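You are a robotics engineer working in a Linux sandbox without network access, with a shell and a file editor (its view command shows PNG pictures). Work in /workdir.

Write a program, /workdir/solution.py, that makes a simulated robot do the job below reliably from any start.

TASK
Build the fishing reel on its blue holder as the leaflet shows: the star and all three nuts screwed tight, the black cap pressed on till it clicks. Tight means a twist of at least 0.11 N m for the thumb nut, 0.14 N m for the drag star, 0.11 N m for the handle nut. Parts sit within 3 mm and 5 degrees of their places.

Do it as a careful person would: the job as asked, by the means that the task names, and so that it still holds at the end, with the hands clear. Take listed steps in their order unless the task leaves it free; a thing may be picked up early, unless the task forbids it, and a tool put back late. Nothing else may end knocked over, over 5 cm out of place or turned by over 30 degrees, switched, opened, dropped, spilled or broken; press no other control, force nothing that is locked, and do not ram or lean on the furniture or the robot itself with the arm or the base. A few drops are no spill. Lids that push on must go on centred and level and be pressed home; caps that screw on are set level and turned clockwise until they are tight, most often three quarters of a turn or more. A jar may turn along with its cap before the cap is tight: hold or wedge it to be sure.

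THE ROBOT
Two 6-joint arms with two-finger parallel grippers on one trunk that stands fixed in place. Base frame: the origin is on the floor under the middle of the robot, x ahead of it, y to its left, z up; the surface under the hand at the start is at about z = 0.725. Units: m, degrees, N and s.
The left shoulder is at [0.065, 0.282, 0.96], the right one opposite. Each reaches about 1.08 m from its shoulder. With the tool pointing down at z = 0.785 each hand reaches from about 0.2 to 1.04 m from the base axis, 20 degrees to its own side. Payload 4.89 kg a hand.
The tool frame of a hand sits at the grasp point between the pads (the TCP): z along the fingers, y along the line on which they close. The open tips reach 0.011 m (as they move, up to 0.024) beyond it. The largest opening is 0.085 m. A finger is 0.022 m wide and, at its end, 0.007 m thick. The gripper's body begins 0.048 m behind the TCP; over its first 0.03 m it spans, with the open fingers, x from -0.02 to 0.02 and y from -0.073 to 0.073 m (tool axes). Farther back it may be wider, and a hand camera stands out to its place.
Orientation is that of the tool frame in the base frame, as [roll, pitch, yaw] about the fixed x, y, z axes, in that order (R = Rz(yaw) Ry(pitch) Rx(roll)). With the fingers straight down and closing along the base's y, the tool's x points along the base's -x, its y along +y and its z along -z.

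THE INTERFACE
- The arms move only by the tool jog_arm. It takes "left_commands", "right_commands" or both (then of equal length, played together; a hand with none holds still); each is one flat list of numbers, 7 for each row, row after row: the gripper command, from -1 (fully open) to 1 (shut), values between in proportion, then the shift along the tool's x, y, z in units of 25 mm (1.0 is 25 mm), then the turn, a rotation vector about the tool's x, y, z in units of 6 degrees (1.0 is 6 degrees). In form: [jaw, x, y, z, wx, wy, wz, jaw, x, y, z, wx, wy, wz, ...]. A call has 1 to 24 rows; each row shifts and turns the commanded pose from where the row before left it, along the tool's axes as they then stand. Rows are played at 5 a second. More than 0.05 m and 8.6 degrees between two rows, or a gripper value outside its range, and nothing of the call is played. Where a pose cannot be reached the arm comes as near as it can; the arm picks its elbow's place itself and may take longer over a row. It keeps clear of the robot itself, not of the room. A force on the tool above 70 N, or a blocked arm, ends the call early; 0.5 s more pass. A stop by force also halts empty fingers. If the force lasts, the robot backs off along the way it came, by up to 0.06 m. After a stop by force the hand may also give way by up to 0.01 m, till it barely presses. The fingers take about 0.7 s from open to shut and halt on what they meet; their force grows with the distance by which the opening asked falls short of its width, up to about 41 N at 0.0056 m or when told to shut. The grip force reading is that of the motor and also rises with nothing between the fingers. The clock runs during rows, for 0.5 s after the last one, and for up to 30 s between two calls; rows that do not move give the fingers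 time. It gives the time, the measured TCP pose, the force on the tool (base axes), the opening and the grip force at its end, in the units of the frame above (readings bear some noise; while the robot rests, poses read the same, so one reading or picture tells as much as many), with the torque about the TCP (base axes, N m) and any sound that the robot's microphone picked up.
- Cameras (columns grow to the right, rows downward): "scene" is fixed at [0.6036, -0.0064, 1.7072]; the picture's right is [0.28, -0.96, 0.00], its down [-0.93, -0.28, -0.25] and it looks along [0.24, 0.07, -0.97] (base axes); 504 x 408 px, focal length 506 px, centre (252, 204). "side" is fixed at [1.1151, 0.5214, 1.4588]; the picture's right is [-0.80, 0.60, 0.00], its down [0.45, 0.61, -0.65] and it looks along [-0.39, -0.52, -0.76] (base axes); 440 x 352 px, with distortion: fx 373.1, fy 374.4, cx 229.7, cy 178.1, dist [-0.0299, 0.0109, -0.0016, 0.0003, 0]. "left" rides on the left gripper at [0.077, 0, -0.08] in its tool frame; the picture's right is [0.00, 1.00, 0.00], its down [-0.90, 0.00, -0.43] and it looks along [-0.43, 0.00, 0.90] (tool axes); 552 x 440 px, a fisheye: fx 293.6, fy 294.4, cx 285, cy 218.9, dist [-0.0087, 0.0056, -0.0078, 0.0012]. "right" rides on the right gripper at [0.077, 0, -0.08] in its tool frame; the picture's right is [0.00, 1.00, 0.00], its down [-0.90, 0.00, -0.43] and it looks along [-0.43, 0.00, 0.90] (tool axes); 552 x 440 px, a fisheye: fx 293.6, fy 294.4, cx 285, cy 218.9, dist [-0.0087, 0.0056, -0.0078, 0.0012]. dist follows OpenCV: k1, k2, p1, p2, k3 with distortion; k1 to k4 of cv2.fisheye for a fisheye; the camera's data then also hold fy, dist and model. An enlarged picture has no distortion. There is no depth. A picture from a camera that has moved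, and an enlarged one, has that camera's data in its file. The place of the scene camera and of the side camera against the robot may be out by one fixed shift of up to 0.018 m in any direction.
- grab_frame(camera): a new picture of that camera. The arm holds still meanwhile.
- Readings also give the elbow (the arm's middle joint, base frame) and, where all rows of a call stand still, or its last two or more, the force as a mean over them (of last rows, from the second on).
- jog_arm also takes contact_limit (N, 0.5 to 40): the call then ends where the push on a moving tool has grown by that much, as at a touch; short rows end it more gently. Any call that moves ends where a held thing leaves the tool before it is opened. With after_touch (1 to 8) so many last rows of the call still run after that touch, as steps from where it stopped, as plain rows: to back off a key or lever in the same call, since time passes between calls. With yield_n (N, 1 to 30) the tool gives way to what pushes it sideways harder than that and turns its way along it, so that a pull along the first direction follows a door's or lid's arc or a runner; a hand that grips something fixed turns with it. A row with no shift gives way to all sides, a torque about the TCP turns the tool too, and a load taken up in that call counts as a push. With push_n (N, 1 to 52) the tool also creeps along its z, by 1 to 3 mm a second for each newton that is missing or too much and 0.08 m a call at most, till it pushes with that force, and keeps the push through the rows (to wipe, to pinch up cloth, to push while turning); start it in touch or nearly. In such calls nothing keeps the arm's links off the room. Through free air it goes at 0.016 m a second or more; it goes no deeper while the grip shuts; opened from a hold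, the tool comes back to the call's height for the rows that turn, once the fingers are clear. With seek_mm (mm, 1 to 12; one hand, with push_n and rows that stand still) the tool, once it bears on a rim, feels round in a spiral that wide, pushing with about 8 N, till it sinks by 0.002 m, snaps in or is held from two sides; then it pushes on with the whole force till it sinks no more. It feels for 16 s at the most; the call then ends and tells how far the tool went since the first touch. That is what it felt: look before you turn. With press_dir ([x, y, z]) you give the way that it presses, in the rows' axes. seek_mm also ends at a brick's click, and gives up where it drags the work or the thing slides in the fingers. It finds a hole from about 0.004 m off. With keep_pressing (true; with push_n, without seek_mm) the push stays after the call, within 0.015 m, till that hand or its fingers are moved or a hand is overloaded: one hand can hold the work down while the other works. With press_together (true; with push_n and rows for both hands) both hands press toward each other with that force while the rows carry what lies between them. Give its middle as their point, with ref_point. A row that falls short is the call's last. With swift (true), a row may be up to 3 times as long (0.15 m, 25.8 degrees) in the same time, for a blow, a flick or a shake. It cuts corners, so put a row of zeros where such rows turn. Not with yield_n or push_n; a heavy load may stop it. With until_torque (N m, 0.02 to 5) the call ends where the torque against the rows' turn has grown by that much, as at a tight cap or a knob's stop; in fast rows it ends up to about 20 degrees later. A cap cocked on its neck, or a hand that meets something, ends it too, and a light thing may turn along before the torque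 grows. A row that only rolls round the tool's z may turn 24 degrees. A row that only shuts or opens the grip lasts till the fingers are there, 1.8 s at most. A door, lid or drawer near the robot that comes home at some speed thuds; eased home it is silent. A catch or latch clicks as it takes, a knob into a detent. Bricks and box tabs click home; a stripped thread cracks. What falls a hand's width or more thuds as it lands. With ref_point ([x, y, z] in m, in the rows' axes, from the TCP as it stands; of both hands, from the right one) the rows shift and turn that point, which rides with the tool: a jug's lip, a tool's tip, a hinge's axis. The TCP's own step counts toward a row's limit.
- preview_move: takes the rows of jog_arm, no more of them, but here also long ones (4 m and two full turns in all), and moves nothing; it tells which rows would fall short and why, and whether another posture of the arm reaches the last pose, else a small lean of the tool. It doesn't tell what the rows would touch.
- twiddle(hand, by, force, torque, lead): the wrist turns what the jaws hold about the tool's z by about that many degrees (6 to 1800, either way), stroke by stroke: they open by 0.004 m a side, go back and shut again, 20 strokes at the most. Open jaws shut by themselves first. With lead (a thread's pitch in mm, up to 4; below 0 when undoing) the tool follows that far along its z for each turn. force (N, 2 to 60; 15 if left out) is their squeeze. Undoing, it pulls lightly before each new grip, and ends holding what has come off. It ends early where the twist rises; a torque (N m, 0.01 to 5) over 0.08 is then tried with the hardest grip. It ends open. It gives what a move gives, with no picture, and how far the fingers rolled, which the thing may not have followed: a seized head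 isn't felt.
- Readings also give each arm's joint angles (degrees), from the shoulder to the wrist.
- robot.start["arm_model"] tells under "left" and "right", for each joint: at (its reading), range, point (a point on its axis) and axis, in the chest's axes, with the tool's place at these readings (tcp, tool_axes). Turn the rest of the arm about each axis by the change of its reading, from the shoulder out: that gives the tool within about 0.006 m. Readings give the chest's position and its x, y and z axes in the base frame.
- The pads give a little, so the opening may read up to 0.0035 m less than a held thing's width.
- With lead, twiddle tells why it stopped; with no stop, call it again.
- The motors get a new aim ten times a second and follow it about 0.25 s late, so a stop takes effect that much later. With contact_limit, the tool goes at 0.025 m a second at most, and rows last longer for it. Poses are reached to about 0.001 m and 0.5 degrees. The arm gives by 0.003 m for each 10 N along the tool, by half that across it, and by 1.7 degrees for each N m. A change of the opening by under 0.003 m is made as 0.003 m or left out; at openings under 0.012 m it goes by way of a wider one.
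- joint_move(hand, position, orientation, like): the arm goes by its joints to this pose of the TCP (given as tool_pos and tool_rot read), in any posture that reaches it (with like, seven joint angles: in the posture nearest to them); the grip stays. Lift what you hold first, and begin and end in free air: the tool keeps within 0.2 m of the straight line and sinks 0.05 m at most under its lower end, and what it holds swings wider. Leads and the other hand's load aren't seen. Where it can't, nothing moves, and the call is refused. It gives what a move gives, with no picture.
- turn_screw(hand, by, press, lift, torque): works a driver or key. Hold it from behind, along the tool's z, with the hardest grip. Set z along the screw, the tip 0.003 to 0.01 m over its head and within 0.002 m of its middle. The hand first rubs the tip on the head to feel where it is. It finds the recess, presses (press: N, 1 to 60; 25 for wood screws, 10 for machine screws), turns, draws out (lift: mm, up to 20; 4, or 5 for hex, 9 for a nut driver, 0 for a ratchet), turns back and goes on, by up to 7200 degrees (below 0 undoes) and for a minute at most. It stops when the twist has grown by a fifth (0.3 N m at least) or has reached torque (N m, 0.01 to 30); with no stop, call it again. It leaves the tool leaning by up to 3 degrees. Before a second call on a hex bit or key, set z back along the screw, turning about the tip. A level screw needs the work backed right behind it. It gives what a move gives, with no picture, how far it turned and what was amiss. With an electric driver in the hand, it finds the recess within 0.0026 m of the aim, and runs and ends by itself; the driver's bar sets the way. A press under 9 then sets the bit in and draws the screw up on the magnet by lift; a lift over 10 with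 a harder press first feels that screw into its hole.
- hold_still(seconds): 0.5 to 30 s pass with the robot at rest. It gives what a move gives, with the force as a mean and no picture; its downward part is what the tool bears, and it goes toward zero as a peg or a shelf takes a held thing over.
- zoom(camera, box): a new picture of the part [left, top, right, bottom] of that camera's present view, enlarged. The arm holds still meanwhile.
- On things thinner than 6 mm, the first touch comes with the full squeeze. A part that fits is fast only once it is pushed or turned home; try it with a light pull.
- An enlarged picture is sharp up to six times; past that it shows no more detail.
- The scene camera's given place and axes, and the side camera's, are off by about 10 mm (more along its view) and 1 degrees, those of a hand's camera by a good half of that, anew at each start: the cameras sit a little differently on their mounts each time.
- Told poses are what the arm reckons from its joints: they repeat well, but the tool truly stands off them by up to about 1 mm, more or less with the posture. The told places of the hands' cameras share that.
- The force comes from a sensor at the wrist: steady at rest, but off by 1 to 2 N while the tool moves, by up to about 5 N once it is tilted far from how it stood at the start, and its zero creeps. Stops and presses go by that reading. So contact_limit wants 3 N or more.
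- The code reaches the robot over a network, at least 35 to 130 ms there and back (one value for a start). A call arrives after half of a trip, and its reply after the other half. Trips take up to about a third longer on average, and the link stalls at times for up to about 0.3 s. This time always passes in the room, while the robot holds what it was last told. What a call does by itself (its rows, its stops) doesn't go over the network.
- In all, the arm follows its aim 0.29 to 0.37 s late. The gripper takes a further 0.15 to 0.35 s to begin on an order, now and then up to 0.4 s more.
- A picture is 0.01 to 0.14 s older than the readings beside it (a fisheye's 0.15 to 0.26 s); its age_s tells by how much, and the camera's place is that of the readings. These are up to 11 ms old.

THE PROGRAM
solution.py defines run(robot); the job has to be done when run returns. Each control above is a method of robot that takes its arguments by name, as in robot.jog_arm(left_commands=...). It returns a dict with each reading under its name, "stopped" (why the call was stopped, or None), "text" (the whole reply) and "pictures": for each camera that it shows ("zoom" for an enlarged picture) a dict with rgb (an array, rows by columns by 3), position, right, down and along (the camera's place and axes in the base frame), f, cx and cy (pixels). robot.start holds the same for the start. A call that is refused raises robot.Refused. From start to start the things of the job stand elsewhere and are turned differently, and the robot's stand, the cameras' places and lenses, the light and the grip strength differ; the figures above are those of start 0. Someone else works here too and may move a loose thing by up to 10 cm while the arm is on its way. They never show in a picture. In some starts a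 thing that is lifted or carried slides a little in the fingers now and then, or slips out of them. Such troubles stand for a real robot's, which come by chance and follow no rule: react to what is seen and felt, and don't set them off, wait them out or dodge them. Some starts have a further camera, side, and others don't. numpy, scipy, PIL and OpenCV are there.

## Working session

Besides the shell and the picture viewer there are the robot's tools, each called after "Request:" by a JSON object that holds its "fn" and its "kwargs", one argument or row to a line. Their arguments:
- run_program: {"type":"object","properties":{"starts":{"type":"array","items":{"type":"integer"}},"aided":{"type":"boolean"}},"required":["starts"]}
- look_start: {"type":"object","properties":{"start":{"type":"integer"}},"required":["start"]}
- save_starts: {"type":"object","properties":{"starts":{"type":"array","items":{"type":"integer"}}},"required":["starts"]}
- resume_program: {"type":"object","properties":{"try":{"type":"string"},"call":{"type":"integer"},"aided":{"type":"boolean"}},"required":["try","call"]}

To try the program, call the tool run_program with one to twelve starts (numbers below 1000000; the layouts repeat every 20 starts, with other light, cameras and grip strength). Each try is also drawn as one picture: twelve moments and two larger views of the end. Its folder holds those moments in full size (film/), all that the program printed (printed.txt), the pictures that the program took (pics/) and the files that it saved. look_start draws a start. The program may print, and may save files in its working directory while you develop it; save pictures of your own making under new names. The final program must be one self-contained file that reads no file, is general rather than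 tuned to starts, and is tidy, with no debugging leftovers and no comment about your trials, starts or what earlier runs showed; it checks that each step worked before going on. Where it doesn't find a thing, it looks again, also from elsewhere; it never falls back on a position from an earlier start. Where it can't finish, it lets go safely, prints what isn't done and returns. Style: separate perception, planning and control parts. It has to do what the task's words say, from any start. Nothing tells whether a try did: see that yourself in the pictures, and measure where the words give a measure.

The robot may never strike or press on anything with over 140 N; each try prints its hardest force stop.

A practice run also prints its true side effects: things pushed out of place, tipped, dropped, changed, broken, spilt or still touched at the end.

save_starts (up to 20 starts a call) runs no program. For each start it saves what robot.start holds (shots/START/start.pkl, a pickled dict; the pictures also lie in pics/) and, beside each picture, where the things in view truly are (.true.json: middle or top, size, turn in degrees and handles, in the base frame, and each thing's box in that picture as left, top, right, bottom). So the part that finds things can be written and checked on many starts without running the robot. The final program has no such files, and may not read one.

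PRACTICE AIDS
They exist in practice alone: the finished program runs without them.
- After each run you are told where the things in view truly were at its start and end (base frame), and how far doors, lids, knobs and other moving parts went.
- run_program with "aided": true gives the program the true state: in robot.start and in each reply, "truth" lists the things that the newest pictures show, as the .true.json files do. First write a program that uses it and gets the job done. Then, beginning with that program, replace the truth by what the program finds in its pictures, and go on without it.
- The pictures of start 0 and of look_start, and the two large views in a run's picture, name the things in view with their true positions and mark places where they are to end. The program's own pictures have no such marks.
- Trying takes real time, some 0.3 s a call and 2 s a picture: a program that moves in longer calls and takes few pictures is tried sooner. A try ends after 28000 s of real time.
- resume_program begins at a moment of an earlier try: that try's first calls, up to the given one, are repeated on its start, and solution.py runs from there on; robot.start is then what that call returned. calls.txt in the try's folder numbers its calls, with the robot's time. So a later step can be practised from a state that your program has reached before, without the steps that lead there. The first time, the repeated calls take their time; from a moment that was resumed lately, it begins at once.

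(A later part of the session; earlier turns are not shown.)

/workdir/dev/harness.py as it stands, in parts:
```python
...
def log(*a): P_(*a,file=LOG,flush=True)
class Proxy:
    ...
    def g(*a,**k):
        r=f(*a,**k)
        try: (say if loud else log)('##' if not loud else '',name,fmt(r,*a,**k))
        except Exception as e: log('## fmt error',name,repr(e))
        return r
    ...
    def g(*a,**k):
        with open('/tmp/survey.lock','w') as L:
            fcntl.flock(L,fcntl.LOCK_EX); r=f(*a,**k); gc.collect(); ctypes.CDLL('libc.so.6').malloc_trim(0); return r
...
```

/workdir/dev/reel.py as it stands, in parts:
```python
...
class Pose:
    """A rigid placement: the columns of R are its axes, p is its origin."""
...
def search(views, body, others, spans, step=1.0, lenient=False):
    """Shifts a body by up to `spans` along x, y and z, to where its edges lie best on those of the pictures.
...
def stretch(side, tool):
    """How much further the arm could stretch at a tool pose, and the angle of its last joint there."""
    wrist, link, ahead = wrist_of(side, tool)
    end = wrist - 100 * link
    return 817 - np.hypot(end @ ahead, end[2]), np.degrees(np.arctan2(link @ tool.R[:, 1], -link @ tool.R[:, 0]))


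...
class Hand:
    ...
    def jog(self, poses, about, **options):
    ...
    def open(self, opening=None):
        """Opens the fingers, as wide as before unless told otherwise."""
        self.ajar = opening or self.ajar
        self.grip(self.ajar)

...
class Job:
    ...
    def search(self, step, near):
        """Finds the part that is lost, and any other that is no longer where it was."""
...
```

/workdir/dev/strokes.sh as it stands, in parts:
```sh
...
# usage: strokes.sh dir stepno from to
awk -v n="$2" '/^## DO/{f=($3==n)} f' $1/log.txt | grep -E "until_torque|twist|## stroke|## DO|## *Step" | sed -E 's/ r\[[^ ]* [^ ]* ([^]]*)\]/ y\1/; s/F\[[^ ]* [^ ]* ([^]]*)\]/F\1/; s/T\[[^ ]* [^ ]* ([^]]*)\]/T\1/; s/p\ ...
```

```bash
cd /workdir/runs; cat > ../dev/strokes.py <<'E'
import sys,re
d,step=sys.argv[1],sys.argv[2]; on=False; out=[]
for l in open(d+'/log.txt'):
    if l.startswith('## DO'): on=l.split()[2]==step
    if not on: continue
    m=re.match(r'\s*(\d+) t(\d+) \+(\d+)s (\w) \w+ p\[(\S+) (\S+) (\S+)\] r\[\S+ \S+ (\S+)\] F\[(\S+) (\S+) (\S+)\] T\[\S+ \S+ (\S+)\] w(\S+) g(\d+) ?(.*)',l)
    if m:
        if 'until_torque' in l:
            u=re.search(r"torque': ([\d.]+)",l).group(1); st=re.search(r'row (\d+)',l)
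            out.append(f" [{m[1]} u{u} T0={last} y{yaw}>{m[8]} T{m[12]} Fz{m[11]} w{m[13]} {'STOP' if st else ''}]")
        last,yaw=m[12],m[8]
    elif l.startswith('## stroke'): out.append(' '+l.split()[2][0]+' lim'+l.split()[6]+'\n')
    elif 'track' in l and 'holder' not in l:
        k=re.search(r's=(\S+) at \[(.*?)\]',l); e=re.search('ERR.*',l); out.append(f"z{k[2].split()[2]}({k[1]}){e[0] if e else ''} ")
    elif l.startswith('##'): out.append(l[:90].rstrip()+'\n')
print(''.join(out))
E
python3 ../dev/strokes.py 023_start106 16; python3 ../dev/strokes.py 023_start103 16;  python3 ../dev/strokes.py 023_start113 11
```

```text
## DO 16 handle nut call 927 real 4048
z736.02(0.85) z736.01(0.77) ## take handle nut right lean 0 cost 0.3 grasp err [-0.38 -0.37  0.13] 0.4
z898.11(0.82) z881.78(0.81) ## descend handle nut True at [-0.06  0.09  4.48] hand [-0.19  0.1   4.48]
z881.71(0.87) ## twist 0.010
z881.82(0.82)  [976 u0.08 T0=0.04 y0.1>39.8 T0.04 Fz2.8 w15.6 ] F lim0.162
z881.32(0.80)  [986 u0.08 T0=0.0 y-0.2>39.9 T0.04 Fz3.0 w15.6 ] F lim0.162
z880.65(0.83)  [996 u0.08 T0=0.02 y0.1>39.7 T0.04 Fz3.2 w15.6 ] F lim0.166
z880.07(0.81)  [1006 u0.08 T0=0.02 y0.2>39.9 T0.03 Fz2.9 w15.6 ] F lim0.171
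z879.28(0.83)  [1016 u0.08 T0=0.03 y-0.1>39.9 T0.05 Fz2.8 w15.6 ] F lim0.174
z878.68(0.84)  [1026 u0.08 T0=0.03 y-0.1>39.9 T0.06 Fz2.7 w16.0 ] F lim0.174
z877.73(0.81)  [1036 u0.08 T0=0.04 y0.1>118.1 T0.0 Fz0.6 w15.6 STOP] [1037 u0.18 T0=0.0 y118.1>60.3 T0.08 Fz-0.1 w15.6 ] [1038 u0.08 T0=0.08 y60.3>45.9 T-0.06 Fz-0.2 w16.0 STOP] [1039 u0.24 T0=-0.06 y45.9>40.9 T0.17 Fz0.5 w15.6 ] F lim0.180
z877.62(0.80)  [1049 u0.08 T0=0.04 y-0.3>-1.0 T-0.04 Fz0.4 w16.0 STOP] [1050 u0.221 T0=-0.04 y-1.0>-58.8 T0.18 Fz-0.6 w15.6 ] [1051 u0.08 T0=0.18 y-58.8>-146.4 T-0.03 Fz-0.3 w15.6 STOP] [1052 u0.211 T0=-0.03 y-146.4>155.8 T0.14 Fz0.0 w16.0 ] [1053 u0.08 T0=0.14 y155.8>122.8 T-0.01 Fz0.3 w15.6 STOP] [1054 u0.191 T0=-0.01 y122.8>65.8 T0.16 Fz-0.5 w16.0 ] [1055 u0.08 T0=0.16 y65.8>40.8 T0.12 Fz0.0 w15.6 ] F lim0.181
z877.7(0.79)  [1065 u0.08 T0=0.04 y-0.1>-7.7 T-0.01 Fz0.3 w16.0 STOP] [1066 u0.188 T0=-0.01 y-7.7>-65.4 T0.17 Fz0.0 w15.6 ] [1067 u0.08 T0=0.17 y-65.4>40.0 T0.1 Fz0.5 w16.0 ] F lim0.178
z878.05(0.78)  [1077 u0.08 T0=0.0 y-0.4>-4.1 T-0.13 Fz1.0 w15.6 STOP] [1078 u0.307 T0=-0.13 y-4.1>-60.0 T0.15 Fz0.2 w15.6 ] [1079 u0.08 T0=0.15 y-60.0>41.8 T0.11 Fz0.7 w15.6 ] F lim0.177
z877.84(0.77)  [1089 u0.08 T0=0.02 y0.1>-4.5 T-0.12 Fz0.6 w15.6 STOP] [1090 u0.299 T0=-0.12 y-4.5>-61.5 T0.16 Fz0.4 w15.6 ] [1091 u0.08 T0=0.16 y-61.5>-67.6 T-0.01 Fz0.1 w15.6 STOP]
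## DO 16 handle nut call 894 real 4094
z735.72(0.86) z735.71(0.79) ## take handle nut right lean 0 cost 0.3 grasp err [0.25 0.22 0.03] 0.2
z899.13(0.83) z881.33(0.82) ## descend handle nut True at [ 0.02 -0.42  4.03] hand [-0.12 -0.34  4.03]
z881.3(0.85) ## twist 0.010
z882.04(0.83)  [943 u0.08 T0=-0.01 y-9.9>34.6 T0.02 Fz2.7 w15.5 ] F lim0.147
z881.11(0.81)  [953 u0.08 T0=-0.02 y-9.8>35.0 T0.01 Fz0.2 w15.5 ] F lim0.146
z880.24(0.84)  [963 u0.08 T0=0.0 y-10.0>34.9 T0.01 Fz2.6 w15.5 ] F lim0.142
z879.42(0.84)  [973 u0.08 T0=-0.04 y-10.2>34.7 T0.0 Fz3.1 w15.5 ] F lim0.139
z878.91(0.85)  [983 u0.08 T0=-0.01 y-10.2>34.7 T0.01 Fz3.4 w15.5 ] F lim0.134
z878.22(0.85)  [993 u0.08 T0=-0.01 y-9.7>34.8 T0.0 Fz3.4 w15.5 ] F lim0.137
z877.73(0.82)  [1003 u0.08 T0=-0.01 y-9.8>76.0 T-0.08 Fz1.0 w16.0 STOP] [1004 u0.222 T0=-0.08 y76.0>51.9 T-0.06 Fz0.7 w15.5 STOP] T lim0.142
z877.19(0.79)  [1014 u0.149 T0=-0.01 y-9.8>-33.6 T-0.14 Fz0.7 w16.0 STOP] T lim0.139
z877.27(0.83) ## END fitted 17 rss 305

## DO 11 thumb nut call 469 real 1127
z736.77(0.74) z736.82(0.69) ## take thumb nut left lean 6 cost 0.5 grasp err [-0.44  0.17 -0.3 ] 0.3
z865.48(0.75) z847.91(0.80) ## descend thumb nut True at [-0.05  0.32  4.91] hand [-0.14  0.26  4.9 ]
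z848.05(0.80) ## twist 0.013
z848.06(0.77)  [519 u0.08 T0=-0.1 y-110.0>-152.5 T0.02 Fz0.9 w14.7 STOP] [520 u0.129 T0=0.02 y-152.5>149.7 T0.14 Fz-0.4 w14.7 ] [521 u0.08 T0=0.14 y149.7>25.1 T0.13 Fz-0.4 w14.7 STOP] F lim0.149
z847.54(0.75)  [532 u0.08 T0=0.02 y-109.8>168.4 T0.09 Fz0.3 w14.7 STOP] [533 u0.066 T0=0.09 y168.4>131.2 T0.11 Fz0.8 w14.7 STOP] T lim0.156
z847.05(0.75)  [543 u0.153 T0=-0.01 y-109.8>-167.9 T0.12 Fz2.7 w15.6 ] [544 u0.08 T0=0.12 y-167.9>94.1 T0.09 Fz0.6 w15.6 STOP] [545 u0.053 T0=0.09 y94.1>88.9 T0.11 Fz0.8 w15.6 STOP] T lim0.143
z846.96(0.85) ## Step 12, thumb nut: the thumb nut is not tight on its seat
## DO 11 thumb nut call 552 real 1710
## twist -0.003
z846.88(0.76)  [570 u0.08 T0=-0.01 y-110.1>168.5 T0.07 Fz0.1 w15.6 STOP] [571 u0.071 T0=0.07 y168.5>153.4 T0.09 Fz-0.2 w15.6 STOP] T lim0.141
z846.5(0.76)  [581 u0.155 T0=-0.02 y-109.8>-168.0 T0.08 Fz2.7 w15.6 ] [582 u0.08 T0=0.08 y-168.0>115.8 T0.12 Fz1.2 w15.6 STOP] [583 u0.05 T0=0.12 y115.8>111.8 T0.11 Fz0.2 w15.6 STOP] T lim0.135
z846.55(0.82) ## Step 12, thumb nut: the thumb nut is not tight on its seat
## DO 11 thumb nut call 590 real 2014
## twist -0.013
z846.55(0.74)  [608 u0.08 T0=0.0 y-110.2>171.1 T0.14 Fz0.6 w16.1 STOP] [609 u0.05 T0=0.14 y171.1>117.2 T0.1 Fz0.0 w16.1 STOP] T lim0.134
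z846.04(0.77)  [619 u0.139 T0=0.0 y-109.7>-167.9 T0.09 Fz3.2 w15.6 ] [620 u0.08 T0=0.09 y-167.9>71.3 T0.11 Fz1.6 w14.7 STOP] [621 u0.05 T0=0.11 y71.3>25.2 T0.09 Fz-0.5 w14.7 ] F lim0.139
z845.47(0.76)  [632 u0.08 T0=-0.01 y-109.8>-160.5 T0.06 Fz0.3 w14.7 STOP] [633 u0.075 T0=0.06 y-160.5>171.8 T0.16 Fz-0.1 w14.7 STOP] T lim0.135
z845.5(0.79)  [643 u0.12 T0=0.02 y-109.8>-167.9 T0.1 Fz3.3 w15.2 ] [644 u0.08 T0=0.1 y-167.9>147.7 T0.1 Fz0.6 w14.7 STOP] [645 u0.05 T0=0.1 y147.7>116.4 T0.11 Fz0.0 w14.7 STOP] T lim0.140
z845.44(0.84) ## Step 12, thumb nut: the thumb nut is not tight on its seat
## DO 11 thumb nut call 652 real 2771
## twist -0.020
z845.24(0.78)  [670 u0.08 T0=-0.03 y-110.1>165.7 T0.11 Fz0.6 w14.7 STOP] [671 u0.05 T0=0.11 y165.7>151.4 T0.14 Fz-0.2 w14.7 STOP] T lim0.117
z844.92(0.77)  [681 u0.121 T0=0.01 y-110.4>-168.1 T0.11 Fz2.2 w14.7 ] [682 u0.08 T0=0.11 y-168.1>96.8 T0.17 Fz0.9 w14.7 STOP] [683 u0.05 T0=0.17 y96.8>66.7 T0.12 Fz0.2 w14.7 STOP] T lim0.131
z844.63(0.82) 
```

```bash
cd /workdir/runs; awk '/^## DO 11/{n++} n==1' 023_start113/log.txt | sed -n 16,95p | cut -c1-200 | sed 's/stopped in row/STOP/; s/(left hand).*//' | grep -v " jog1 \| zoom"; grep -h "track cover\|track holder" 023_start113/log.txt | tail -n 22 | head -12 | cut -c1-130
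```

```text
     track thumb nut views[480, 483] s=0.74 at [713.26  -7.03 736.77] yaw 0.0 tilt 0.0 moved [ 0.21 -0.66 -0.23] 0.1 cpu 0.2
 484 t683 +2s l jog3 p[712.7 -6.3 787.5] r[179.9 6.0 155.2] F[-0.5 -0.7 0.6] T[0.11 -0.05 0.06] w24.8 g0 
 485 t684 +1s l jog2 p[711.8 -6.4 786.7] r[179.9 6.0 155.2] F[-0.5 -0.6 0.2] T[0.11 -0.06 0.06] w24.8 g0 
 486 t685 +1s l jog2 p[711.6 -6.3 784.6] r[179.9 6.0 155.2] F[-0.7 -0.7 0.0] T[0.12 -0.09 0.06] w24.8 g0 
 487 t686 +1s l jog2 p[711.8 -6.4 781.7] r[179.9 6.0 155.2] F[-0.1 -0.9 0.3] T[0.16 -0.01 0.05] w24.8 g0 
 488 t688 +2s l jog4 p[711.8 -6.6 764.6] r[179.9 6.0 155.2] F[-0.4 -1.1 0.5] T[0.16 -0.04 0.08] w24.8 g0 {'contact_limit': 6.0}
     track thumb nut views[490] s=0.69 at [713.39  -7.2  736.82] yaw 0.0 tilt 0.1 moved [ 0.14 -0.17  0.05] 0.0 cpu 0.1
## take thumb nut left lean 6 cost 0.5 grasp err [-0.44  0.17 -0.3 ] 0.3
 491 t692 +8s l jog7 p[712.4 -6.4 782.7] r[179.9 6.0 154.7] F[-1.1 -0.8 -0.7] T[0.11 -0.15 0.04] w14.7 g41 {'contact_limit': 7.0}
 492 t694 +4s l jog7 p[755.6 -42.4 893.2] r[-179.7 6.1 155.3] F[-1.2 -0.9 0.3] T[0.14 -0.16 0.06] w14.7 g41 
     track thumb nut views[494] s=0.75 at [757.14 -43.17 865.48] yaw 0.6 tilt 0.4 moved [-0.12  0.01  0.06] 0.0 cpu 0.1
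 495 t696 +2s l jog2 p[755.7 -42.4 890.8] r[179.9 5.9 155.2] F[-0.9 -1.3 0.1] T[0.2 -0.11 0.06] w14.7 g41 
 496 t697 +2s l jog2 p[755.7 -42.2 888.2] r[179.6 6.3 155.2] F[-0.3 -0.7 0.2] T[0.11 -0.03 0.05] w14.7 g40 
 497 t698 +2s l jog2 p[755.7 -42.5 884.9] r[179.7 6.3 155.2] F[-0.4 -0.6 0.3] T[0.12 -0.04 0.06] w14.7 g41 
 498 t700 +13s l jog4 p[755.5 -42.4 875.5] r[179.7 6.3 155.2] F[0.4 -0.6 1.8] T[0.08 0.09 0.05] w14.7 g40 {'contact_limit': 6.0} STOP 4 
     track thumb nut views[500] s=0.80 at [757.09 -43.01 847.91] yaw 0.5 tilt 0.2 moved [-0.06  0.04  0.12] 0.0 cpu 0.1
## descend thumb nut True at [-0.05  0.32  4.91] hand [-0.14  0.26  4.9 ]
     track thumb nut views[502] s=0.80 at [756.84 -42.96 848.05] yaw 0.2 tilt 0.0 moved [-0.3   0.37  0.05] 0.4 cpu 0.1
 505 t707 +2s l jog7 p[755.4 -47.4 906.0] r[164.2 8.9 -171.3] F[-0.6 0.4 0.8] T[-0.05 -0.04 -0.03] w24.8 g0 
 507 t710 +2s l jog10 p[755.9 -47.4 905.8] r[-179.9 17.8 -110.2] F[0.2 -0.6 0.6] T[0.08 0.06 0.01] w24.8 g0 
     track holder views[506, 508] s=0.82 at [790.59 -49.12 735.95] yaw -0.1 tilt 0.0 moved [0.1  0.04 0.16] 0.2 cpu 0.2
 509 t711 +2s l jog3 p[756.0 -47.4 899.0] r[-179.9 17.8 -109.7] F[0.0 -0.2 1.3] T[0.01 0.03 0.01] w24.8 g0 
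## twist 0.013
 513 t715 +1s l jog2 p[755.9 -46.4 882.3] r[179.8 18.2 -110.2] F[0.3 -0.3 0.6] T[0.03 0.07 0.02] w24.8 g0 
 514 t716 +1s l jog2 p[755.7 -47.3 879.6] r[179.8 18.2 -110.3] F[-0.3 -0.5 0.2] T[0.08 -0.01 -0.01] w24.8 g0 
 515 t717 +1s l jog2 p[756.0 -47.2 876.3] r[179.8 18.2 -110.3] F[-0.8 -0.7 0.2] T[0.12 -0.08 -0.01] w24.8 g0 
     track thumb nut views[516] s=0.77 at [757.17 -43.45 848.06] yaw -0.3 tilt 0.0 moved [-0.1  -0.22 -0.1 ] 0.3 cpu 0.1
 519 t722 +27s l jog24 p[753.3 -45.3 876.2] r[-180.0 18.2 -152.5] F[-0.6 -1.3 0.9] T[0.16 -0.03 0.02] w14.7 g41 {'until_torque': 0.08} STOP 7 
 520 t730 +84s l jog24 p[753.4 -41.3 876.0] r[179.8 18.3 149.7] F[-1.3 -0.7 -0.4] T[0.17 -0.19 0.14] w14.7 g40 {'until_torque': 0.129}
 521 t734 +50s l jog16 p[761.0 -41.3 875.7] r[-179.7 18.2 25.1] F[-1.0 0.8 -0.4] T[-0.15 -0.17 0.13] w14.7 g41 {'until_torque': 0.08} STOP 16 
## stroke False span 225 limit 0.149 snug False
 523 t741 +5s l jog24 p[753.8 -46.4 875.9] r[-179.9 18.3 -148.6] F[0.0 -1.0 0.0] T[0.13 0.03 0.05] w24.8 g0 
 524 t743 +2s l jog5 p[755.4 -47.2 876.1] r[-179.6 18.2 -109.6] F[-0.3 -0.7 0.0] T[0.11 0.0 0.01] w24.8 g0 
 526 t745 +1s l jog2 p[755.5 -47.3 881.9] r[179.9 18.0 -110.3] F[-0.4 -0.3 -0.8] T[0.09 -0.05 -0.02] w24.8 g0 
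 527 t746 +1s l jog2 p[756.5 -47.1 880.1] r[179.9 18.0 -109.8] F[-0.1 -0.8 -0.4] T[0.15 0.0 0.01] w24.8 g0 
 528 t747 +1s l jog2 p[756.4 -47.4 876.3] r[179.9 18.0 -109.8] F[-0.1 -0.3 -0.5] T[0.08 0.01 0.03] w24.8 g0 
     track thumb nut views[529] s=0.75 at [756.89 -43.35 847.54] yaw 134.6 tilt 0.0 moved [-0.6  -0.23 -0.52] 0.1 cpu 0.1
 532 t752 +38s l jog24 p[753.4 -42.7 875.9] r[179.9 18.1 168.4] F[-0.3 -1.7 0.3] T[0.21 -0.08 0.09] w14.7 g41 {'until_torque': 0.08} STOP 12 
 533 t759 +60s l jog24 p[754.7 -40.4 875.8] r[179.9 18.2 131.2] F[-0.7 -1.5 0.8] T[0.17 -0.11 0.11] w14.7 g41 {'until_torque': 0.066} STOP 17 
## stroke True span 225 limit 0.156 snug False
 535 t765 +3s l jog15 p[755.4 -46.8 876.1] r[-179.9 18.3 -110.2] F[-0.9 -0.6 -0.4] T[0.12 -0.11 -0.02] w24.8 g0 
 537 t767 +1s l jog2 p[755.5 -47.6 881.9] r[-180.0 18.3 -109.8] F[-0.5 0.2 -0.7] T[0.01 -0.04 -0.03] w24.8 g0 
 538 t768 +1s l jog2 p[756.5 -46.7 879.2] r[179.8 17.8 -109.8] F[-0.7 -0.4 0.1] T[0.05 -0.07 -0.01] w24.8 g0 
 539 t769 +1s l jog2 p[756.6 -46.8 876.6] r[179.8 17.8 -109.8] F[-0.7 -0.1 0.3] T[0.01 -0.07 -0.03] w24.8 g0 
     track thumb nut views[540] s=0.75 at [757.37 -43.33 847.05] yaw 15.3 tilt 0.0 moved [ 0.05 -0.5  -0.5 ] 0.5 cpu 0.1
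 543 t778 +60s l jog24 p[753.7 -44.2 876.4] r[-179.9 18.2 -167.9] F[-0.4 -1.8 2.7] T[0.22 -0.05 0.12] w15.6 g41 {'until_torque': 0.153}
 544 t782 +29s l jog21 p[757.1 -39.7 875.9] r[-180.0 18.5 94.1] F[-1.1 -2.3 0.6] T[0.12 -0.15 0.09] w15.6 g41 {'until_torque': 0.08} STOP 13 
 545 t783 +10s l jog24 p[757.4 -39.7 875.9] r[180.0 18.6 88.9] F[-1.4 -0.4 0.8] T[0.01 -0.19 0.11] w15.6 g40 {'until_torque': 0.053} STOP 4 
## stroke True span 225 limit 0.143 snug True
     track holder views[325, 328] s=0.85 at [789.8  -49.   736.14] yaw -0.1 tilt 0.0 moved [ 0.1  -0.18  0.08] 0.0 cpu 0.2
     track holder views[361, 364] s=0.83 at [789.76 -48.77 736.18] yaw -0.1 tilt 0.1 moved [-0.04  0.23  0.03] 0.0 cpu 0.2
     track holder views[397, 399] s=0.84 at [789.77 -49.13 736.15] yaw -0.1 tilt 0.1 moved [ 0.02 -0.37 -0.03] 0.0 cpu 0.2
     track holder views[434, 437] s=0.80 at [789.86 -48.92 735.9 ] yaw -0.0 tilt 0.0 moved [ 0.08  0.22 -0.25] 0.1 cpu 0.3
     track cover views[440, 443] s=0.82 at [ 747.91 -357.13  736.52] yaw 78.8 tilt 0.0 moved [-0.59  0.51 -0.47] 0.0 cpu 0.2
     track cover views[451] s=0.86 at [ 747.89 -357.33  736.45] yaw 78.8 tilt 0.1 moved [-0.03 -0.21 -0.07] 0.0 cpu 0.1
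     track cover views[455] s=0.89 at [788.94 -48.3  898.75] yaw -0.3 tilt 0.3 moved [-0.07  0.04 -0.1 ] 0.0 cpu 0.1
     track cover views[466] s=0.84 at [789.51 -48.53 813.11] yaw -0.6 tilt 0.4 moved [-0.03  0.08  0.06] 0.2 cpu 0.1
     track cover views[468] s=0.85 at [789.6  -48.7  812.47] yaw -0.5 tilt 0.1 moved [ 0.33 -0.09 -0.53] 0.1 cpu 0.1
     track holder views[474, 477] s=0.81 at [790.49 -49.16 735.79] yaw 0.1 tilt 0.0 moved [ 0.63 -0.24 -0.1 ] 0.2 cpu 0.2
     track holder views[506, 508] s=0.82 at [790.59 -49.12 735.95] yaw -0.1 tilt 0.0 moved [0.1  0.04 0.16] 0.2 cpu 0.2
     track holder views[556, 559] s=0.83 at [790.59 -49.3  736.04] yaw 0.0 tilt 0.0 moved [-0.   -0.18  0.09] 0.1 cpu 0.3
```

```bash
cd /workdir/runs; grep -l "crack" 02[0-3]*/log.txt; python3 ../dev/strokes.py 023_start114 12 | cut -c1-330 | head -40; python3 ../dev/strokes.py 023_start116 11 | cut -c1-330 | head -20;  python3 ../dev/strokes.py 023_start116 12 | cut -c1-330 | tail -n 12
```

```text
## DO 12 thumb nut call 626 real 2177
z736.54(0.75) z736.59(0.77) ## take thumb nut left lean 12 cost 1.0 grasp err [ 0.47  0.   -0.31] 0.2
z864.89(0.79) z847.37(0.80) ## descend thumb nut True at [-0.33  0.06  4.37] hand [-0.36  0.24  4.36]
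z847.54(0.81) ## twist 0.017
z847.76(0.79)  [674 u0.08 T0=0.01 y-155.1>109.9 T-0.02 Fz2.2 w14.8 ] F lim0.161
z847.65(0.79)  [684 u0.08 T0=0.0 y-154.8>110.0 T-0.02 Fz1.5 w14.8 ] F lim0.155
z847.65(0.81)  [694 u0.08 T0=-0.01 y-154.9>109.9 T-0.01 Fz2.5 w14.8 ] F lim0.155
z847.22(0.79)  [704 u0.08 T0=0.02 y-154.8>110.3 T-0.04 Fz1.7 w14.8 ] F lim0.157
z847.05(0.81)  [714 u0.08 T0=-0.02 y-155.0>110.1 T-0.03 Fz2.0 w14.8 ] F lim0.147
z847.(0.81)  [724 u0.08 T0=0.02 y-155.1>109.9 T0.03 Fz2.8 w14.8 ] F lim0.155
z846.46(0.79)  [734 u0.08 T0=0.05 y-155.0>110.3 T-0.01 Fz2.8 w14.8 ] F lim0.157
z846.35(0.78)  [744 u0.08 T0=0.0 y-154.8>110.1 T-0.02 Fz3.0 w14.8 ] F lim0.162
z846.57(0.81)  [754 u0.08 T0=0.0 y-154.9>110.0 T-0.01 Fz2.2 w14.8 ] F lim0.162
z846.37(0.81)  [764 u0.08 T0=-0.03 y-155.1>110.0 T-0.02 Fz3.3 w14.8 ] F lim0.150
z846.09(0.80)  [774 u0.08 T0=0.02 y-155.2>110.2 T0.01 Fz3.5 w14.8 ] F lim0.160
z846.11(0.80)  [784 u0.08 T0=0.01 y-154.9>109.8 T0.02 Fz2.5 w14.8 ] F lim0.161
z846.25(0.78)  [794 u0.08 T0=-0.01 y-155.1>109.9 T0.0 Fz2.7 w14.8 ] F lim0.159
z845.64(0.81)  [804 u0.08 T0=-0.01 y-155.2>109.8 T0.03 Fz1.8 w14.8 ] F lim0.160
z845.55(0.80)  [814 u0.08 T0=-0.03 y-155.2>110.1 T0.01 Fz2.9 w14.8 ] F lim0.158
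z844.85(0.80)  [824 u0.08 T0=0.0 y-155.2>110.0 T0.0 Fz2.8 w14.8 ] F lim0.162
z845.02(0.80)  [834 u0.08 T0=-0.03 y-154.9>109.7 T0.01 Fz2.6 w14.8 ] F lim0.157
z844.66(0.81)  [844 u0.08 T0=-0.01 y-155.1>110.0 T-0.02 Fz1.9 w14.8 ] F lim0.165
z844.56(0.81)  [854 u0.08 T0=-0.03 y-155.0>109.8 T0.01 Fz2.8 w14.8 ] F lim0.158
z844.33(0.80)  [864 u0.08 T0=0.0 y-154.6>110.0 T0.01 Fz2.3 w14.8 ] F lim0.157
z843.82(0.81)  [874 u0.08 T0=-0.02 y-155.0>110.2 T0.01 Fz2.3 w14.8 ] F lim0.161
z843.87(0.80)  [884 u0.08 T0=-0.05 y-154.9>110.2 T0.0 Fz2.9 w14.8 ] F lim0.147
z843.85(0.78)  [894 u0.08 T0=-0.04 y-155.0>109.9 T-0.02 Fz2.8 w14.8 ] F lim0.137
z843.55(0.76)  [904 u0.08 T0=-0.02 y-155.2>127.7 T-0.07 Fz0.9 w14.8 STOP] [905 u0.206 T0=-0.07 y127.7>110.4 T0.08 Fz-0.5 w14.8 ] F lim0.136
z843.09(0.76)  [915 u0.08 T0=-0.07 y-155.0>-157.5 T-0.13 Fz0.5 w14.8 STOP] [916 u0.262 T0=-0.13 y-157.5>-174.8 T0.02 Fz-0.5 w15.2 STOP] T lim0.132
z843.54(0.74)  [926 u0.148 T0=-0.01 y-154.8>-171.5 T-0.08 Fz0.2 w14.8 STOP] T lim0.138
z843.67(0.78) 
## DO 11 thumb nut call 532 real 1382
z735.92(0.73) z735.92(0.70) ## take thumb nut right lean 3 cost 0.6 grasp err [ 0.22  0.01 -0.06] 0.5
z863.61(0.83) z852.04(0.84) ##  feel_round False
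## descend thumb nut False at [0.4  0.28 9.04] hand [1.58 2.24 8.84]
z863.59(0.82) z851.62(0.82) ##  feel_round False
## descend thumb nut False at [-0.17  0.51  8.62] hand [0.95 1.5  8.42]
z864.17(0.76) z850.97(0.77) ##  feel_round True
z846.89(0.84) ## descend thumb nut True at [0.43 0.55 3.89] hand [0.58 0.58 3.89]
z847.63(0.83) ## twist 0.027
z847.12(0.78)  [616 u0.08 T0=0.04 y-5.2>34.8 T0.06 Fz3.4 w14.7 ] F lim0.177
z846.33(0.77)  [626 u0.08 T0=0.01 y-4.9>34.7 T0.06 Fz2.9 w14.7 ] F lim0.176
z845.64(0.77)  [636 u0.08 T0=0.01 y-5.1>34.7 T0.03 Fz3.2 w14.7 ] F lim0.175
z844.88(0.78)  [646 u0.08 T0=0.01 y-5.2>35.0 T0.03 Fz0.6 w14.7 ] F lim0.174
z844.31(0.77)  [656 u0.08 T0=0.04 y-4.6>34.8 T0.02 Fz3.3 w14.7 ] F lim0.171
z843.54(0.76)  [666 u0.08 T0=0.04 y-5.3>34.5 T0.05 Fz2.7 w14.7 ] F lim0.175
z842.66(0.73)  [676 u0.08 T0=0.02 y-5.1>86.1 T-0.09 Fz1.0 w14.7 STOP] [677 u0.264 T0=-0.09 y86.1>68.3 T0.01 Fz0.7 w15.2 STOP] T lim0.174
z842.03(0.77)  [687 u0.151 T0=0.02 y-5.0>-19.1 T-0.09 Fz0.7 w14.7 STOP] T lim0.171
z841.82(0.79) 
z843.96(0.73)  [854 u0.08 T0=0.03 y-99.7>-174.2 T0.02 Fz1.5 w14.7 STOP] [855 u0.133 T0=0.02 y-174.2>145.2 T0.13 Fz0.7 w14.7 ] F lim0.153
z843.9(0.73)  [865 u0.08 T0=0.0 y-100.3>-140.8 T-0.03 Fz-0.2 w16.1 STOP] [866 u0.189 T0=-0.03 y-140.8>160.9 T0.09 Fz0.6 w16.1 ] [867 u0.08 T0=0.09 y160.9>144.9 T0.11 Fz0.8 w16.1 ] F lim0.159
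z843.37(0.71)  [877 u0.08 T0=-0.01 y-99.8>-136.3 T-0.06 Fz0.1 w14.7 STOP] [878 u0.214 T0=-0.06 y-136.3>166.2 T0.07 Fz0.8 w14.7 ] [879 u0.08 T0=0.07 y166.2>145.6 T0.11 Fz0.4 w14.7 ] F lim0.154
z843.45(0.75)  [889 u0.08 T0=0.04 y-100.2>-167.9 T0.0 Fz0.2 w16.1 STOP] [890 u0.16 T0=0.0 y-167.9>145.2 T0.1 Fz0.5 w16.1 ] F lim0.160
z843.06(0.74)  [900 u0.08 T0=-0.03 y-99.9>-140.6 T-0.03 Fz-0.3 w14.7 STOP] [901 u0.185 T0=-0.03 y-140.6>161.6 T0.04 Fz1.0 w14.7 ] [902 u0.08 T0=0.04 y161.6>145.1 T0.07 Fz1.0 w14.7 ] F lim0.155
z842.74(0.73)  [912 u0.08 T0=0.02 y-99.9>-170.3 T0.0 Fz1.0 w16.1 STOP] [913 u0.154 T0=0.0 y-170.3>144.9 T0.11 Fz0.0 w16.1 ] F lim0.154
z842.13(0.72)  [923 u0.08 T0=0.01 y-99.9>-171.6 T-0.04 Fz0.1 w14.7 STOP] [924 u0.209 T0=-0.04 y-171.6>145.3 T0.09 Fz0.6 w14.7 ] F lim0.169
z842.07(0.71)  [934 u0.08 T0=0.0 y-99.9>-162.6 T-0.03 Fz0.5 w16.1 STOP] [935 u0.191 T0=-0.03 y-162.6>145.0 T0.1 Fz0.4 w16.1 ] F lim0.161
z841.76(0.68)  [945 u0.08 T0=0.0 y-99.9>-161.4 T-0.03 Fz0.8 w14.7 STOP] [946 u0.186 T0=-0.03 y-161.4>145.0 T0.07 Fz0.6 w14.7 ] F lim0.156
z841.19(0.72)  [956 u0.08 T0=0.01 y-100.1>-121.5 T-0.11 Fz-0.5 w16.1 STOP] [957 u0.259 T0=-0.11 y-121.5>-162.7 T-0.12 Fz-0.1 w14.7 STOP] T lim0.149
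z841.37(0.69)  [967 u0.144 T0=0.0 y-100.1>-118.3 T-0.11 Fz-0.1 w14.7 STOP] T lim0.144
z841.42(0.68) 
```

```bash
cd /workdir/dev; cat > t_tz.py <<'E'
from vis import *
import re
def rows(d):
    out=[]
    for l in open(d+'/log.txt'):
        m=re.match(r'\s*(\d+) t(\d+) \+(\d+)s (\w) jog(\d+) p\[(.*?)\] r\[(.*?)\] F\[(.*?)\] T\[(.*?)\] w(\S+) g(\d+) ?(.*)',l)
        if m:
            v=lambda k:np.array(m[k].split(),float); out.append(dict(n=int(m[1]),t=int(m[2]),side=m[4],rows=int(m[5]),T=Pose(Rotation.from_euler('xyz',v(7),degrees=True).as_matrix(),v(6)),F=v(8),M=v(9),w=float(m[10]),g=int(m[11]),rest=m[12]))
    return out
if __name__=='__main__':
  for d in sys.argv[1:]:
    R=rows(d)
    for side,S in (('l','left'),('r','right')):
        Q=[r for r in R if r['side']==side and r['g']==0 and not r['rest'].strip() and r['w']>5]
        if len(Q)<60: continue
        y=np.array([r['M'][2] for r in Q]); z=np.array([r['T'].R[:,2] for r in Q]); x=np.array([r['T'].R[:,0] for r in Q]); yy=np.array([r['T'].R[:,1] for r in Q]); F=np.array([r['F'] for r in Q]); t=np.array([r['t'] for r in Q])/1000
        roll=np.array([stretch(S,r['T'])[1] for r in Q])/180
        def fit(name,*cols):
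            A=np.column_stack([np.ones(len(y)),*cols]); c=np.linalg.lstsq(A,y,rcond=None)[0]; return f'{name} sd {np.std(y-A@c):.3f} {c.round(3)}'
        print(d[-3:],side,len(Q),fit('const'),'|',fit('t',t),'|',fit('roll',roll),'|',fit('zxy',z[:,:2]),'|',fit('all',t,roll,z[:,:2],x[:,2],yy[:,2],x[:,:2]))
E
python3 t_tz.py ../runs/023_start*
```

```text
101 l 318 const sd 0.012 [-0.01] | t sd 0.011 [-0.01 -0.01] | roll sd 0.011 [-0.01  0.01] | zxy sd 0.012 [-0.01 -0.05 -0.08] | all sd 0.010 [-0.01 -0.01  0.01 -0.01 -0.06  0.07 -0.09 -0.   -0.01]
101 r 194 const sd 0.013 [0.01] | t sd 0.012 [ 0.02 -0.01] | roll sd 0.012 [0.02 0.01] | zxy sd 0.012 [ 0.01  0.09 -0.14] | all sd 0.012 [ 0.02 -0.    0.01  0.07 -0.14  0.    0.04  0.   -0.01]
103 r 453 const sd 0.015 [-0.01] | t sd 0.015 [ 0.   -0.01] | roll sd 0.015 [-0.01  0.  ] | zxy sd 0.015 [-0.01  0.08 -0.09] | all sd 0.014 [ 0.   -0.01  0.    0.14  0.02  0.12  0.01  0.   -0.  ]
106 l 278 const sd 0.012 [0.01] | t sd 0.010 [-0.    0.02] | roll sd 0.011 [ 0.01 -0.01] | zxy sd 0.011 [ 0.01 -0.07 -0.02] | all sd 0.010 [ 0.    0.01  0.01 -0.23  0.04 -0.18  0.06  0.   -0.01]
106 r 234 const sd 0.014 [0.03] | t sd 0.011 [0.   0.02] | roll sd 0.014 [ 0.02 -0.01] | zxy sd 0.013 [ 0.03 -0.08 -0.1 ] | all sd 0.010 [ 0.    0.02  0.   -0.07 -0.14 -0.07  0.06  0.   -0.  ]
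108 l 129 const sd 0.016 [0.01] | t sd 0.016 [ 0.01 -0.  ] | roll sd 0.014 [ 0.   -0.01] | zxy sd 0.011 [ 0.02 -0.1   0.03] | all sd 0.010 [ 0.02 -0.01  0.   -0.21  0.07 -0.16  0.12  0.   -0.01]
108 r 359 const sd 0.017 [-0.] | t sd 0.016 [ 0.01 -0.01] | roll sd 0.017 [-0.  0.] | zxy sd 0.013 [-0.01  0.19 -0.11] | all sd 0.013 [-0.   -0.01  0.    0.15 -0.17 -0.05  0.04  0.   -0.01]
110 l 280 const sd 0.012 [-0.01] | t sd 0.010 [-0.   -0.02] | roll sd 0.011 [-0.01  0.  ] | zxy sd 0.010 [-0.01  0.11 -0.08] | all sd 0.009 [-0.   -0.02  0.    0.13 -0.09  0.05  0.04  0.   -0.  ]
110 r 216 const sd 0.009 [-0.] | t sd 0.009 [-0. -0.] | roll sd 0.009 [-0.  0.] | zxy sd 0.009 [-0.    0.03 -0.07] | all sd 0.009 [-0.   -0.   -0.   -0.02 -0.08 -0.04 -0.27 -0.    0.  ]
112 l 299 const sd 0.010 [-0.01] | t sd 0.010 [-0.01  0.  ] | roll sd 0.010 [-0.02 -0.01] | zxy sd 0.010 [-0.01  0.08  0.12] | all sd 0.009 [-0.01 -0.01  0.    0.01  0.07 -0.04  0.25  0.   -0.01]
112 r 226 const sd 0.013 [0.03] | t sd 0.011 [0.02 0.01] | roll sd 0.012 [ 0.03 -0.  ] | zxy sd 0.012 [ 0.03 -0.09 -0.03] | all sd 0.011 [ 0.02  0.01  0.01 -0.25 -0.17 -0.24  0.2   0.   -0.01]
113 l 322 const sd 0.035 [0.04] | t sd 0.034 [0.02 0.02] | roll sd 0.034 [0.04 0.02] | zxy sd 0.018 [ 0.04  0.06 -0.19] | all sd 0.014 [ 0.02  0.02  0.    0.02 -0.22 -0.07  0.03  0.   -0.  ]
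113 r 200 const sd 0.012 [-0.] | t sd 0.012 [-0.  0.] | roll sd 0.012 [-0.    0.01] | zxy sd 0.011 [-0.    0.16 -0.06] | all sd 0.011 [-0.01  0.    0.01  0.4   0.09  0.27 -0.04 -0.   -0.  ]
114 l 489 const sd 0.020 [-0.01] | t sd 0.020 [-0. -0.] | roll sd 0.020 [-0.01 -0.01] | zxy sd 0.018 [-0.01  0.03  0.07] | all sd 0.017 [-0.   -0.01  0.01  0.05  0.07  0.02  0.01 -0.   -0.01]
114 r 64 const sd 0.027 [-0.] | t sd 0.026 [ 0.01 -0.01] | roll sd 0.025 [-0.   -0.04] | zxy sd 0.021 [-0.   -0.06  0.06] | all sd 0.020 [ 0.01  0.01  0.07 -0.07  0.04  0.03  0.01  0.01 -0.04]
115 r 464 const sd 0.014 [0.01] | t sd 0.013 [ 0.02 -0.01] | roll sd 0.014 [0.01 0.  ] | zxy sd 0.012 [ 0.01 -0.02  0.18] | all sd 0.011 [ 0.02 -0.01  0.   -0.02  0.21  0.05  0.03  0.    0.  ]
116 l 92 const sd 0.025 [-0.02] | t sd 0.022 [-0.   -0.09] | roll sd 0.024 [-0.02  0.02] | zxy sd 0.019 [ 0.01 -0.12 -0.06] | all sd 0.015 [ 0.01 -0.09 -0.05 -0.09 -0.16  0.06  0.04 -0.    0.01]
116 r 348 const sd 0.033 [0.01] | t sd 0.033 [0.   0.01] | roll sd 0.032 [0.01 0.02] | zxy sd 0.026 [ 0.03 -0.01 -0.14] | all sd 0.021 [ 0.02  0.    0.01 -0.15 -0.27 -0.19  0.02  0.01 -0.  ]
```

```bash
cd /workdir/runs; for s in 103 106 113 114; do python3 ../dev/strokes.py 023_start$s 14 | cut -c1-330 | tail -n 5; done; for s in 108 110 112 115 101 113; do python3 ../dev/strokes.py 023_start$s 16 | cut -c1-330 | tail -n 4; done; python3 ../dev/strokes.py 023_start112 12 | cut -c1-230 | head -20
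```

```text
z859.87(0.78)  [825 u0.08 T0=0.01 y-25.1>94.7 T0.02 Fz3.6 w50.0 ] [826 u0.08 T0=0.02 y94.7>35.0 T0.03 Fz3.6 w50.0 ] F lim0.181
z859.09(0.78)  [836 u0.08 T0=0.0 y-25.2>94.8 T0.02 Fz3.8 w50.0 ] [837 u0.08 T0=0.02 y94.8>34.9 T0.03 Fz2.8 w50.0 ] F lim0.184
z858.08(0.79)  [847 u0.08 T0=0.0 y-25.4>95.3 T0.05 Fz3.2 w50.0 ] [848 u0.08 T0=0.05 y95.3>85.5 T-0.18 Fz0.8 w50.0 STOP] [849 u0.364 T0=-0.18 y85.5>68.8 T-0.26 Fz0.0 w50.0 STOP] T lim0.184
z858.31(0.72)  [859 u0.193 T0=-0.01 y-51.4>-52.4 T-0.26 Fz0.7 w50.0 STOP] T lim0.183
z857.86(0.71) 
z859.88(0.76)  [859 u0.08 T0=0.03 y-19.6>108.0 T0.04 Fz2.6 w50.1 ] [860 u0.08 T0=0.04 y108.0>40.0 T0.06 Fz3.4 w50.1 ] F lim0.221
z859.18(0.79)  [870 u0.08 T0=0.03 y-19.6>107.4 T0.06 Fz3.2 w50.1 ] [871 u0.08 T0=0.06 y107.4>39.6 T0.09 Fz3.0 w50.1 ] F lim0.222
z858.21(0.77)  [881 u0.08 T0=0.03 y-20.6>99.8 T-0.07 Fz0.3 w50.1 STOP] [882 u0.292 T0=-0.07 y99.8>77.9 T-0.22 Fz0.3 w50.1 STOP] T lim0.222
z857.76(0.74)  [892 u0.199 T0=0.02 y-42.2>-43.2 T-0.21 Fz0.9 w50.1 STOP] T lim0.219
z857.51(0.74) 
z861.36(0.77)  [941 u0.08 T0=0.03 y-65.1>54.6 T0.1 Fz3.0 w49.9 ] [942 u0.08 T0=0.1 y54.6>-5.3 T0.08 Fz3.3 w49.9 ] F lim0.232
z860.84(0.78)  [952 u0.08 T0=0.06 y-65.4>54.5 T0.08 Fz3.2 w49.9 ] [953 u0.08 T0=0.08 y54.5>-5.3 T0.08 Fz2.6 w49.9 ] F lim0.229
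z859.79(0.76)  [963 u0.08 T0=0.06 y-65.3>55.0 T0.09 Fz2.2 w49.9 ] [964 u0.08 T0=0.09 y55.0>34.8 T-0.11 Fz1.2 w49.9 STOP] [965 u0.346 T0=-0.11 y34.8>18.7 T-0.2 Fz-0.3 w49.9 STOP] T lim0.236
z859.52(0.70)  [975 u0.131 T0=0.11 y-101.6>-102.4 T-0.2 Fz0.3 w49.9 STOP] T lim0.241
z859.23(0.71) 
z860.77(0.70)  [1099 u0.08 T0=0.0 y-160.4>80.0 T-0.02 Fz2.8 w50.0 ] F lim0.193
z860.16(0.73)  [1109 u0.08 T0=0.02 y-159.6>80.0 T0.01 Fz2.3 w50.0 ] F lim0.193
z859.7(0.72)  [1119 u0.08 T0=0.01 y-160.1>79.9 T-0.02 Fz4.1 w50.0 ] F lim0.184
z859.98(0.70)  [1129 u0.08 T0=0.04 y-160.7>80.0 T-0.02 Fz1.6 w50.0 ] F lim0.180
z859.23(0.73) 
z878.18(0.85)  [1030 u0.08 T0=-0.02 y-5.1>119.6 T-0.04 Fz1.5 w15.6 STOP] [1031 u0.173 T0=-0.04 y119.6>96.7 T-0.11 Fz0.9 w15.6 STOP] T lim0.133
z878.26(0.80)  [1041 u0.143 T0=-0.01 y-5.3>-5.7 T-0.08 Fz1.2 w15.6 STOP] T lim0.133
z878.22(0.80) ## END fitted 17 rss 308

z878.13(0.82)  [1044 u0.08 T0=0.01 y-0.2>121.2 T-0.13 Fz-0.1 w15.6 STOP] [1045 u0.272 T0=-0.13 y121.2>105.2 T-0.15 Fz0.0 w15.6 STOP] T lim0.142
z877.73(0.81)  [1055 u0.132 T0=0.01 y0.0>-0.6 T-0.14 Fz0.2 w15.9 STOP] T lim0.142
z877.96(0.80) ## END fitted 17 rss 310

z879.27(0.85)  [1082 u0.08 T0=0.03 y0.1>122.3 T-0.1 Fz0.1 w15.6 STOP] [1083 u0.275 T0=-0.1 y122.3>65.1 T0.2 Fz0.3 w15.6 ] [1084 u0.08 T0=0.2 y65.1>61.3 T-0.02 Fz0.2 w15.6 STOP] [1085 u0.195 T0=-0.02 y61.3>60.4 T-0.05 Fz0.0 w15.6 STOP] T lim0.175
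z878.92(0.82)  [1095 u0.154 T0=0.02 y-0.3>-25.0 T-0.09 Fz1.0 w15.6 STOP] T lim0.174
z878.81(0.87) ## END fitted 17 rss 308

z878.8(0.85)  [1019 u0.08 T0=0.0 y-9.9>110.4 T-0.08 Fz0.4 w15.7 STOP] [1020 u0.221 T0=-0.08 y110.4>111.9 T-0.18 Fz0.7 w15.7 STOP] T lim0.141
z878.51(0.83)  [1030 u0.142 T0=0.0 y-9.9>-15.4 T-0.25 Fz1.6 w15.7 STOP] T lim0.142
z878.66(0.84) ## END fitted 17 rss 308

z880.8(0.83)  [1097 u0.08 T0=0.01 y-0.1>39.6 T0.04 Fz2.7 w15.6 ] F lim0.154
z880.22(0.82)  [1107 u0.08 T0=0.02 y-0.2>40.1 T0.04 Fz0.1 w15.6 ] F lim0.160
z879.42(0.83)  [1117 u0.08 T0=0.01 y-0.1>39.9 T0.03 Fz2.6 w16.0 ] F lim0.161
z878.78(0.86) 
z882.52(0.85)  [1072 u0.08 T0=0.03 y-45.2>-5.2 T0.06 Fz2.4 w15.6 ] F lim0.197
z881.98(0.84)  [1082 u0.08 T0=0.06 y-44.7>-4.8 T0.06 Fz0.7 w16.1 ] F lim0.196
z881.37(0.85)  [1092 u0.08 T0=0.05 y-45.3>-5.4 T0.05 Fz2.6 w16.1 ] F lim0.195
z880.52(0.86) 
## DO 12 thumb nut call 613 real 2180
z736.96(0.81) z736.98(0.81) ## take thumb nut right lean 0 cost 0.3 grasp err [-0.32 -0.32  0.35] 0.1
z864.24(0.81) z847.67(0.82) ## descend thumb nut True at [-0.21 -0.18  4.67] hand [-0.29 -0.14  4.67]
z847.7(0.80) ## twist -0.017
z846.98(0.79)  [663 u0.08 T0=0.01 y-50.1>120.0 T0.0 Fz3.0 w15.6 ] [664 u0.08 T0=0.0 y120.0>80.0 T0.0 Fz2.7 w15.6 ] F lim0.131
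z846.4(0.79)  [675 u0.08 T0=0.01 y-49.9>119.3 T-0.01 Fz3.0 w14.8 ] [676 u0.08 T0=-0.01 y119.3>79.8 T-0.02 Fz3.9 w14.8 ] F lim0.132
z845.6(0.78)  [687 u0.08 T0=0.0 y-49.7>119.5 T-0.02 Fz3.3 w14.8 ] [688 u0.08 T0=-0.02 y119.5>79.8 T-0.02 Fz4.1 w14.8 ] F lim0.132
z845.29(0.79)  [699 u0.08 T0=0.01 y-50.2>119.4 T-0.03 Fz3.2 w14.8 ] [700 u0.08 T0=-0.03 y119.4>79.7 T-0.02 Fz4.0 w14.8 ] F lim0.135
z844.62(0.79)  [711 u0.08 T0=0.01 y-50.0>119.4 T-0.03 Fz3.0 w14.8 ] [712 u0.08 T0=-0.03 y119.4>80.0 T-0.01 Fz3.7 w14.8 ] F lim0.135
z844.58(0.78)  [723 u0.08 T0=0.0 y-50.0>119.4 T0.0 Fz2.8 w14.8 ] [724 u0.08 T0=0.0 y119.4>79.9 T0.01 Fz3.5 w14.8 ] F lim0.131
z843.87(0.78)  [735 u0.08 T0=-0.02 y-49.9>119.4 T0.0 Fz2.8 w14.8 ] [736 u0.08 T0=0.0 y119.4>79.7 T-0.01 Fz4.2 w14.8 ] F lim0.135
z843.41(0.81)  [747 u0.08 T0=-0.03 y-49.7>119.4 T0.0 Fz3.3 w14.8 ] [748 u0.08 T0=0.0 y119.4>79.7 T-0.02 Fz2.5 w14.8 ] F lim0.137
z843.2(0.79)  [759 u0.08 T0=-0.03 y-50.0>119.8 T-0.01 Fz2.7 w14.8 ] [760 u0.08 T0=-0.01 y119.8>80.0 T-0.01 Fz2.5 w14.8 ] F lim0.136
z842.56(0.76)  [771 u0.08 T0=-0.03 y-50.1>-165.3 T-0.1 Fz-0.3 w14.8 STOP] [772 u0.232 T0=-0.1 y-165.3>173.7 T-0.07 Fz-0.3 w14.8 STOP] T lim0.132
z841.65(0.78)  [782 u0.152 T0=-0.02 y-50.1>-50.9 T-0.1 Fz-0.7 w14.8 STOP] T lim0.132
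z841.89(0.77) 
```

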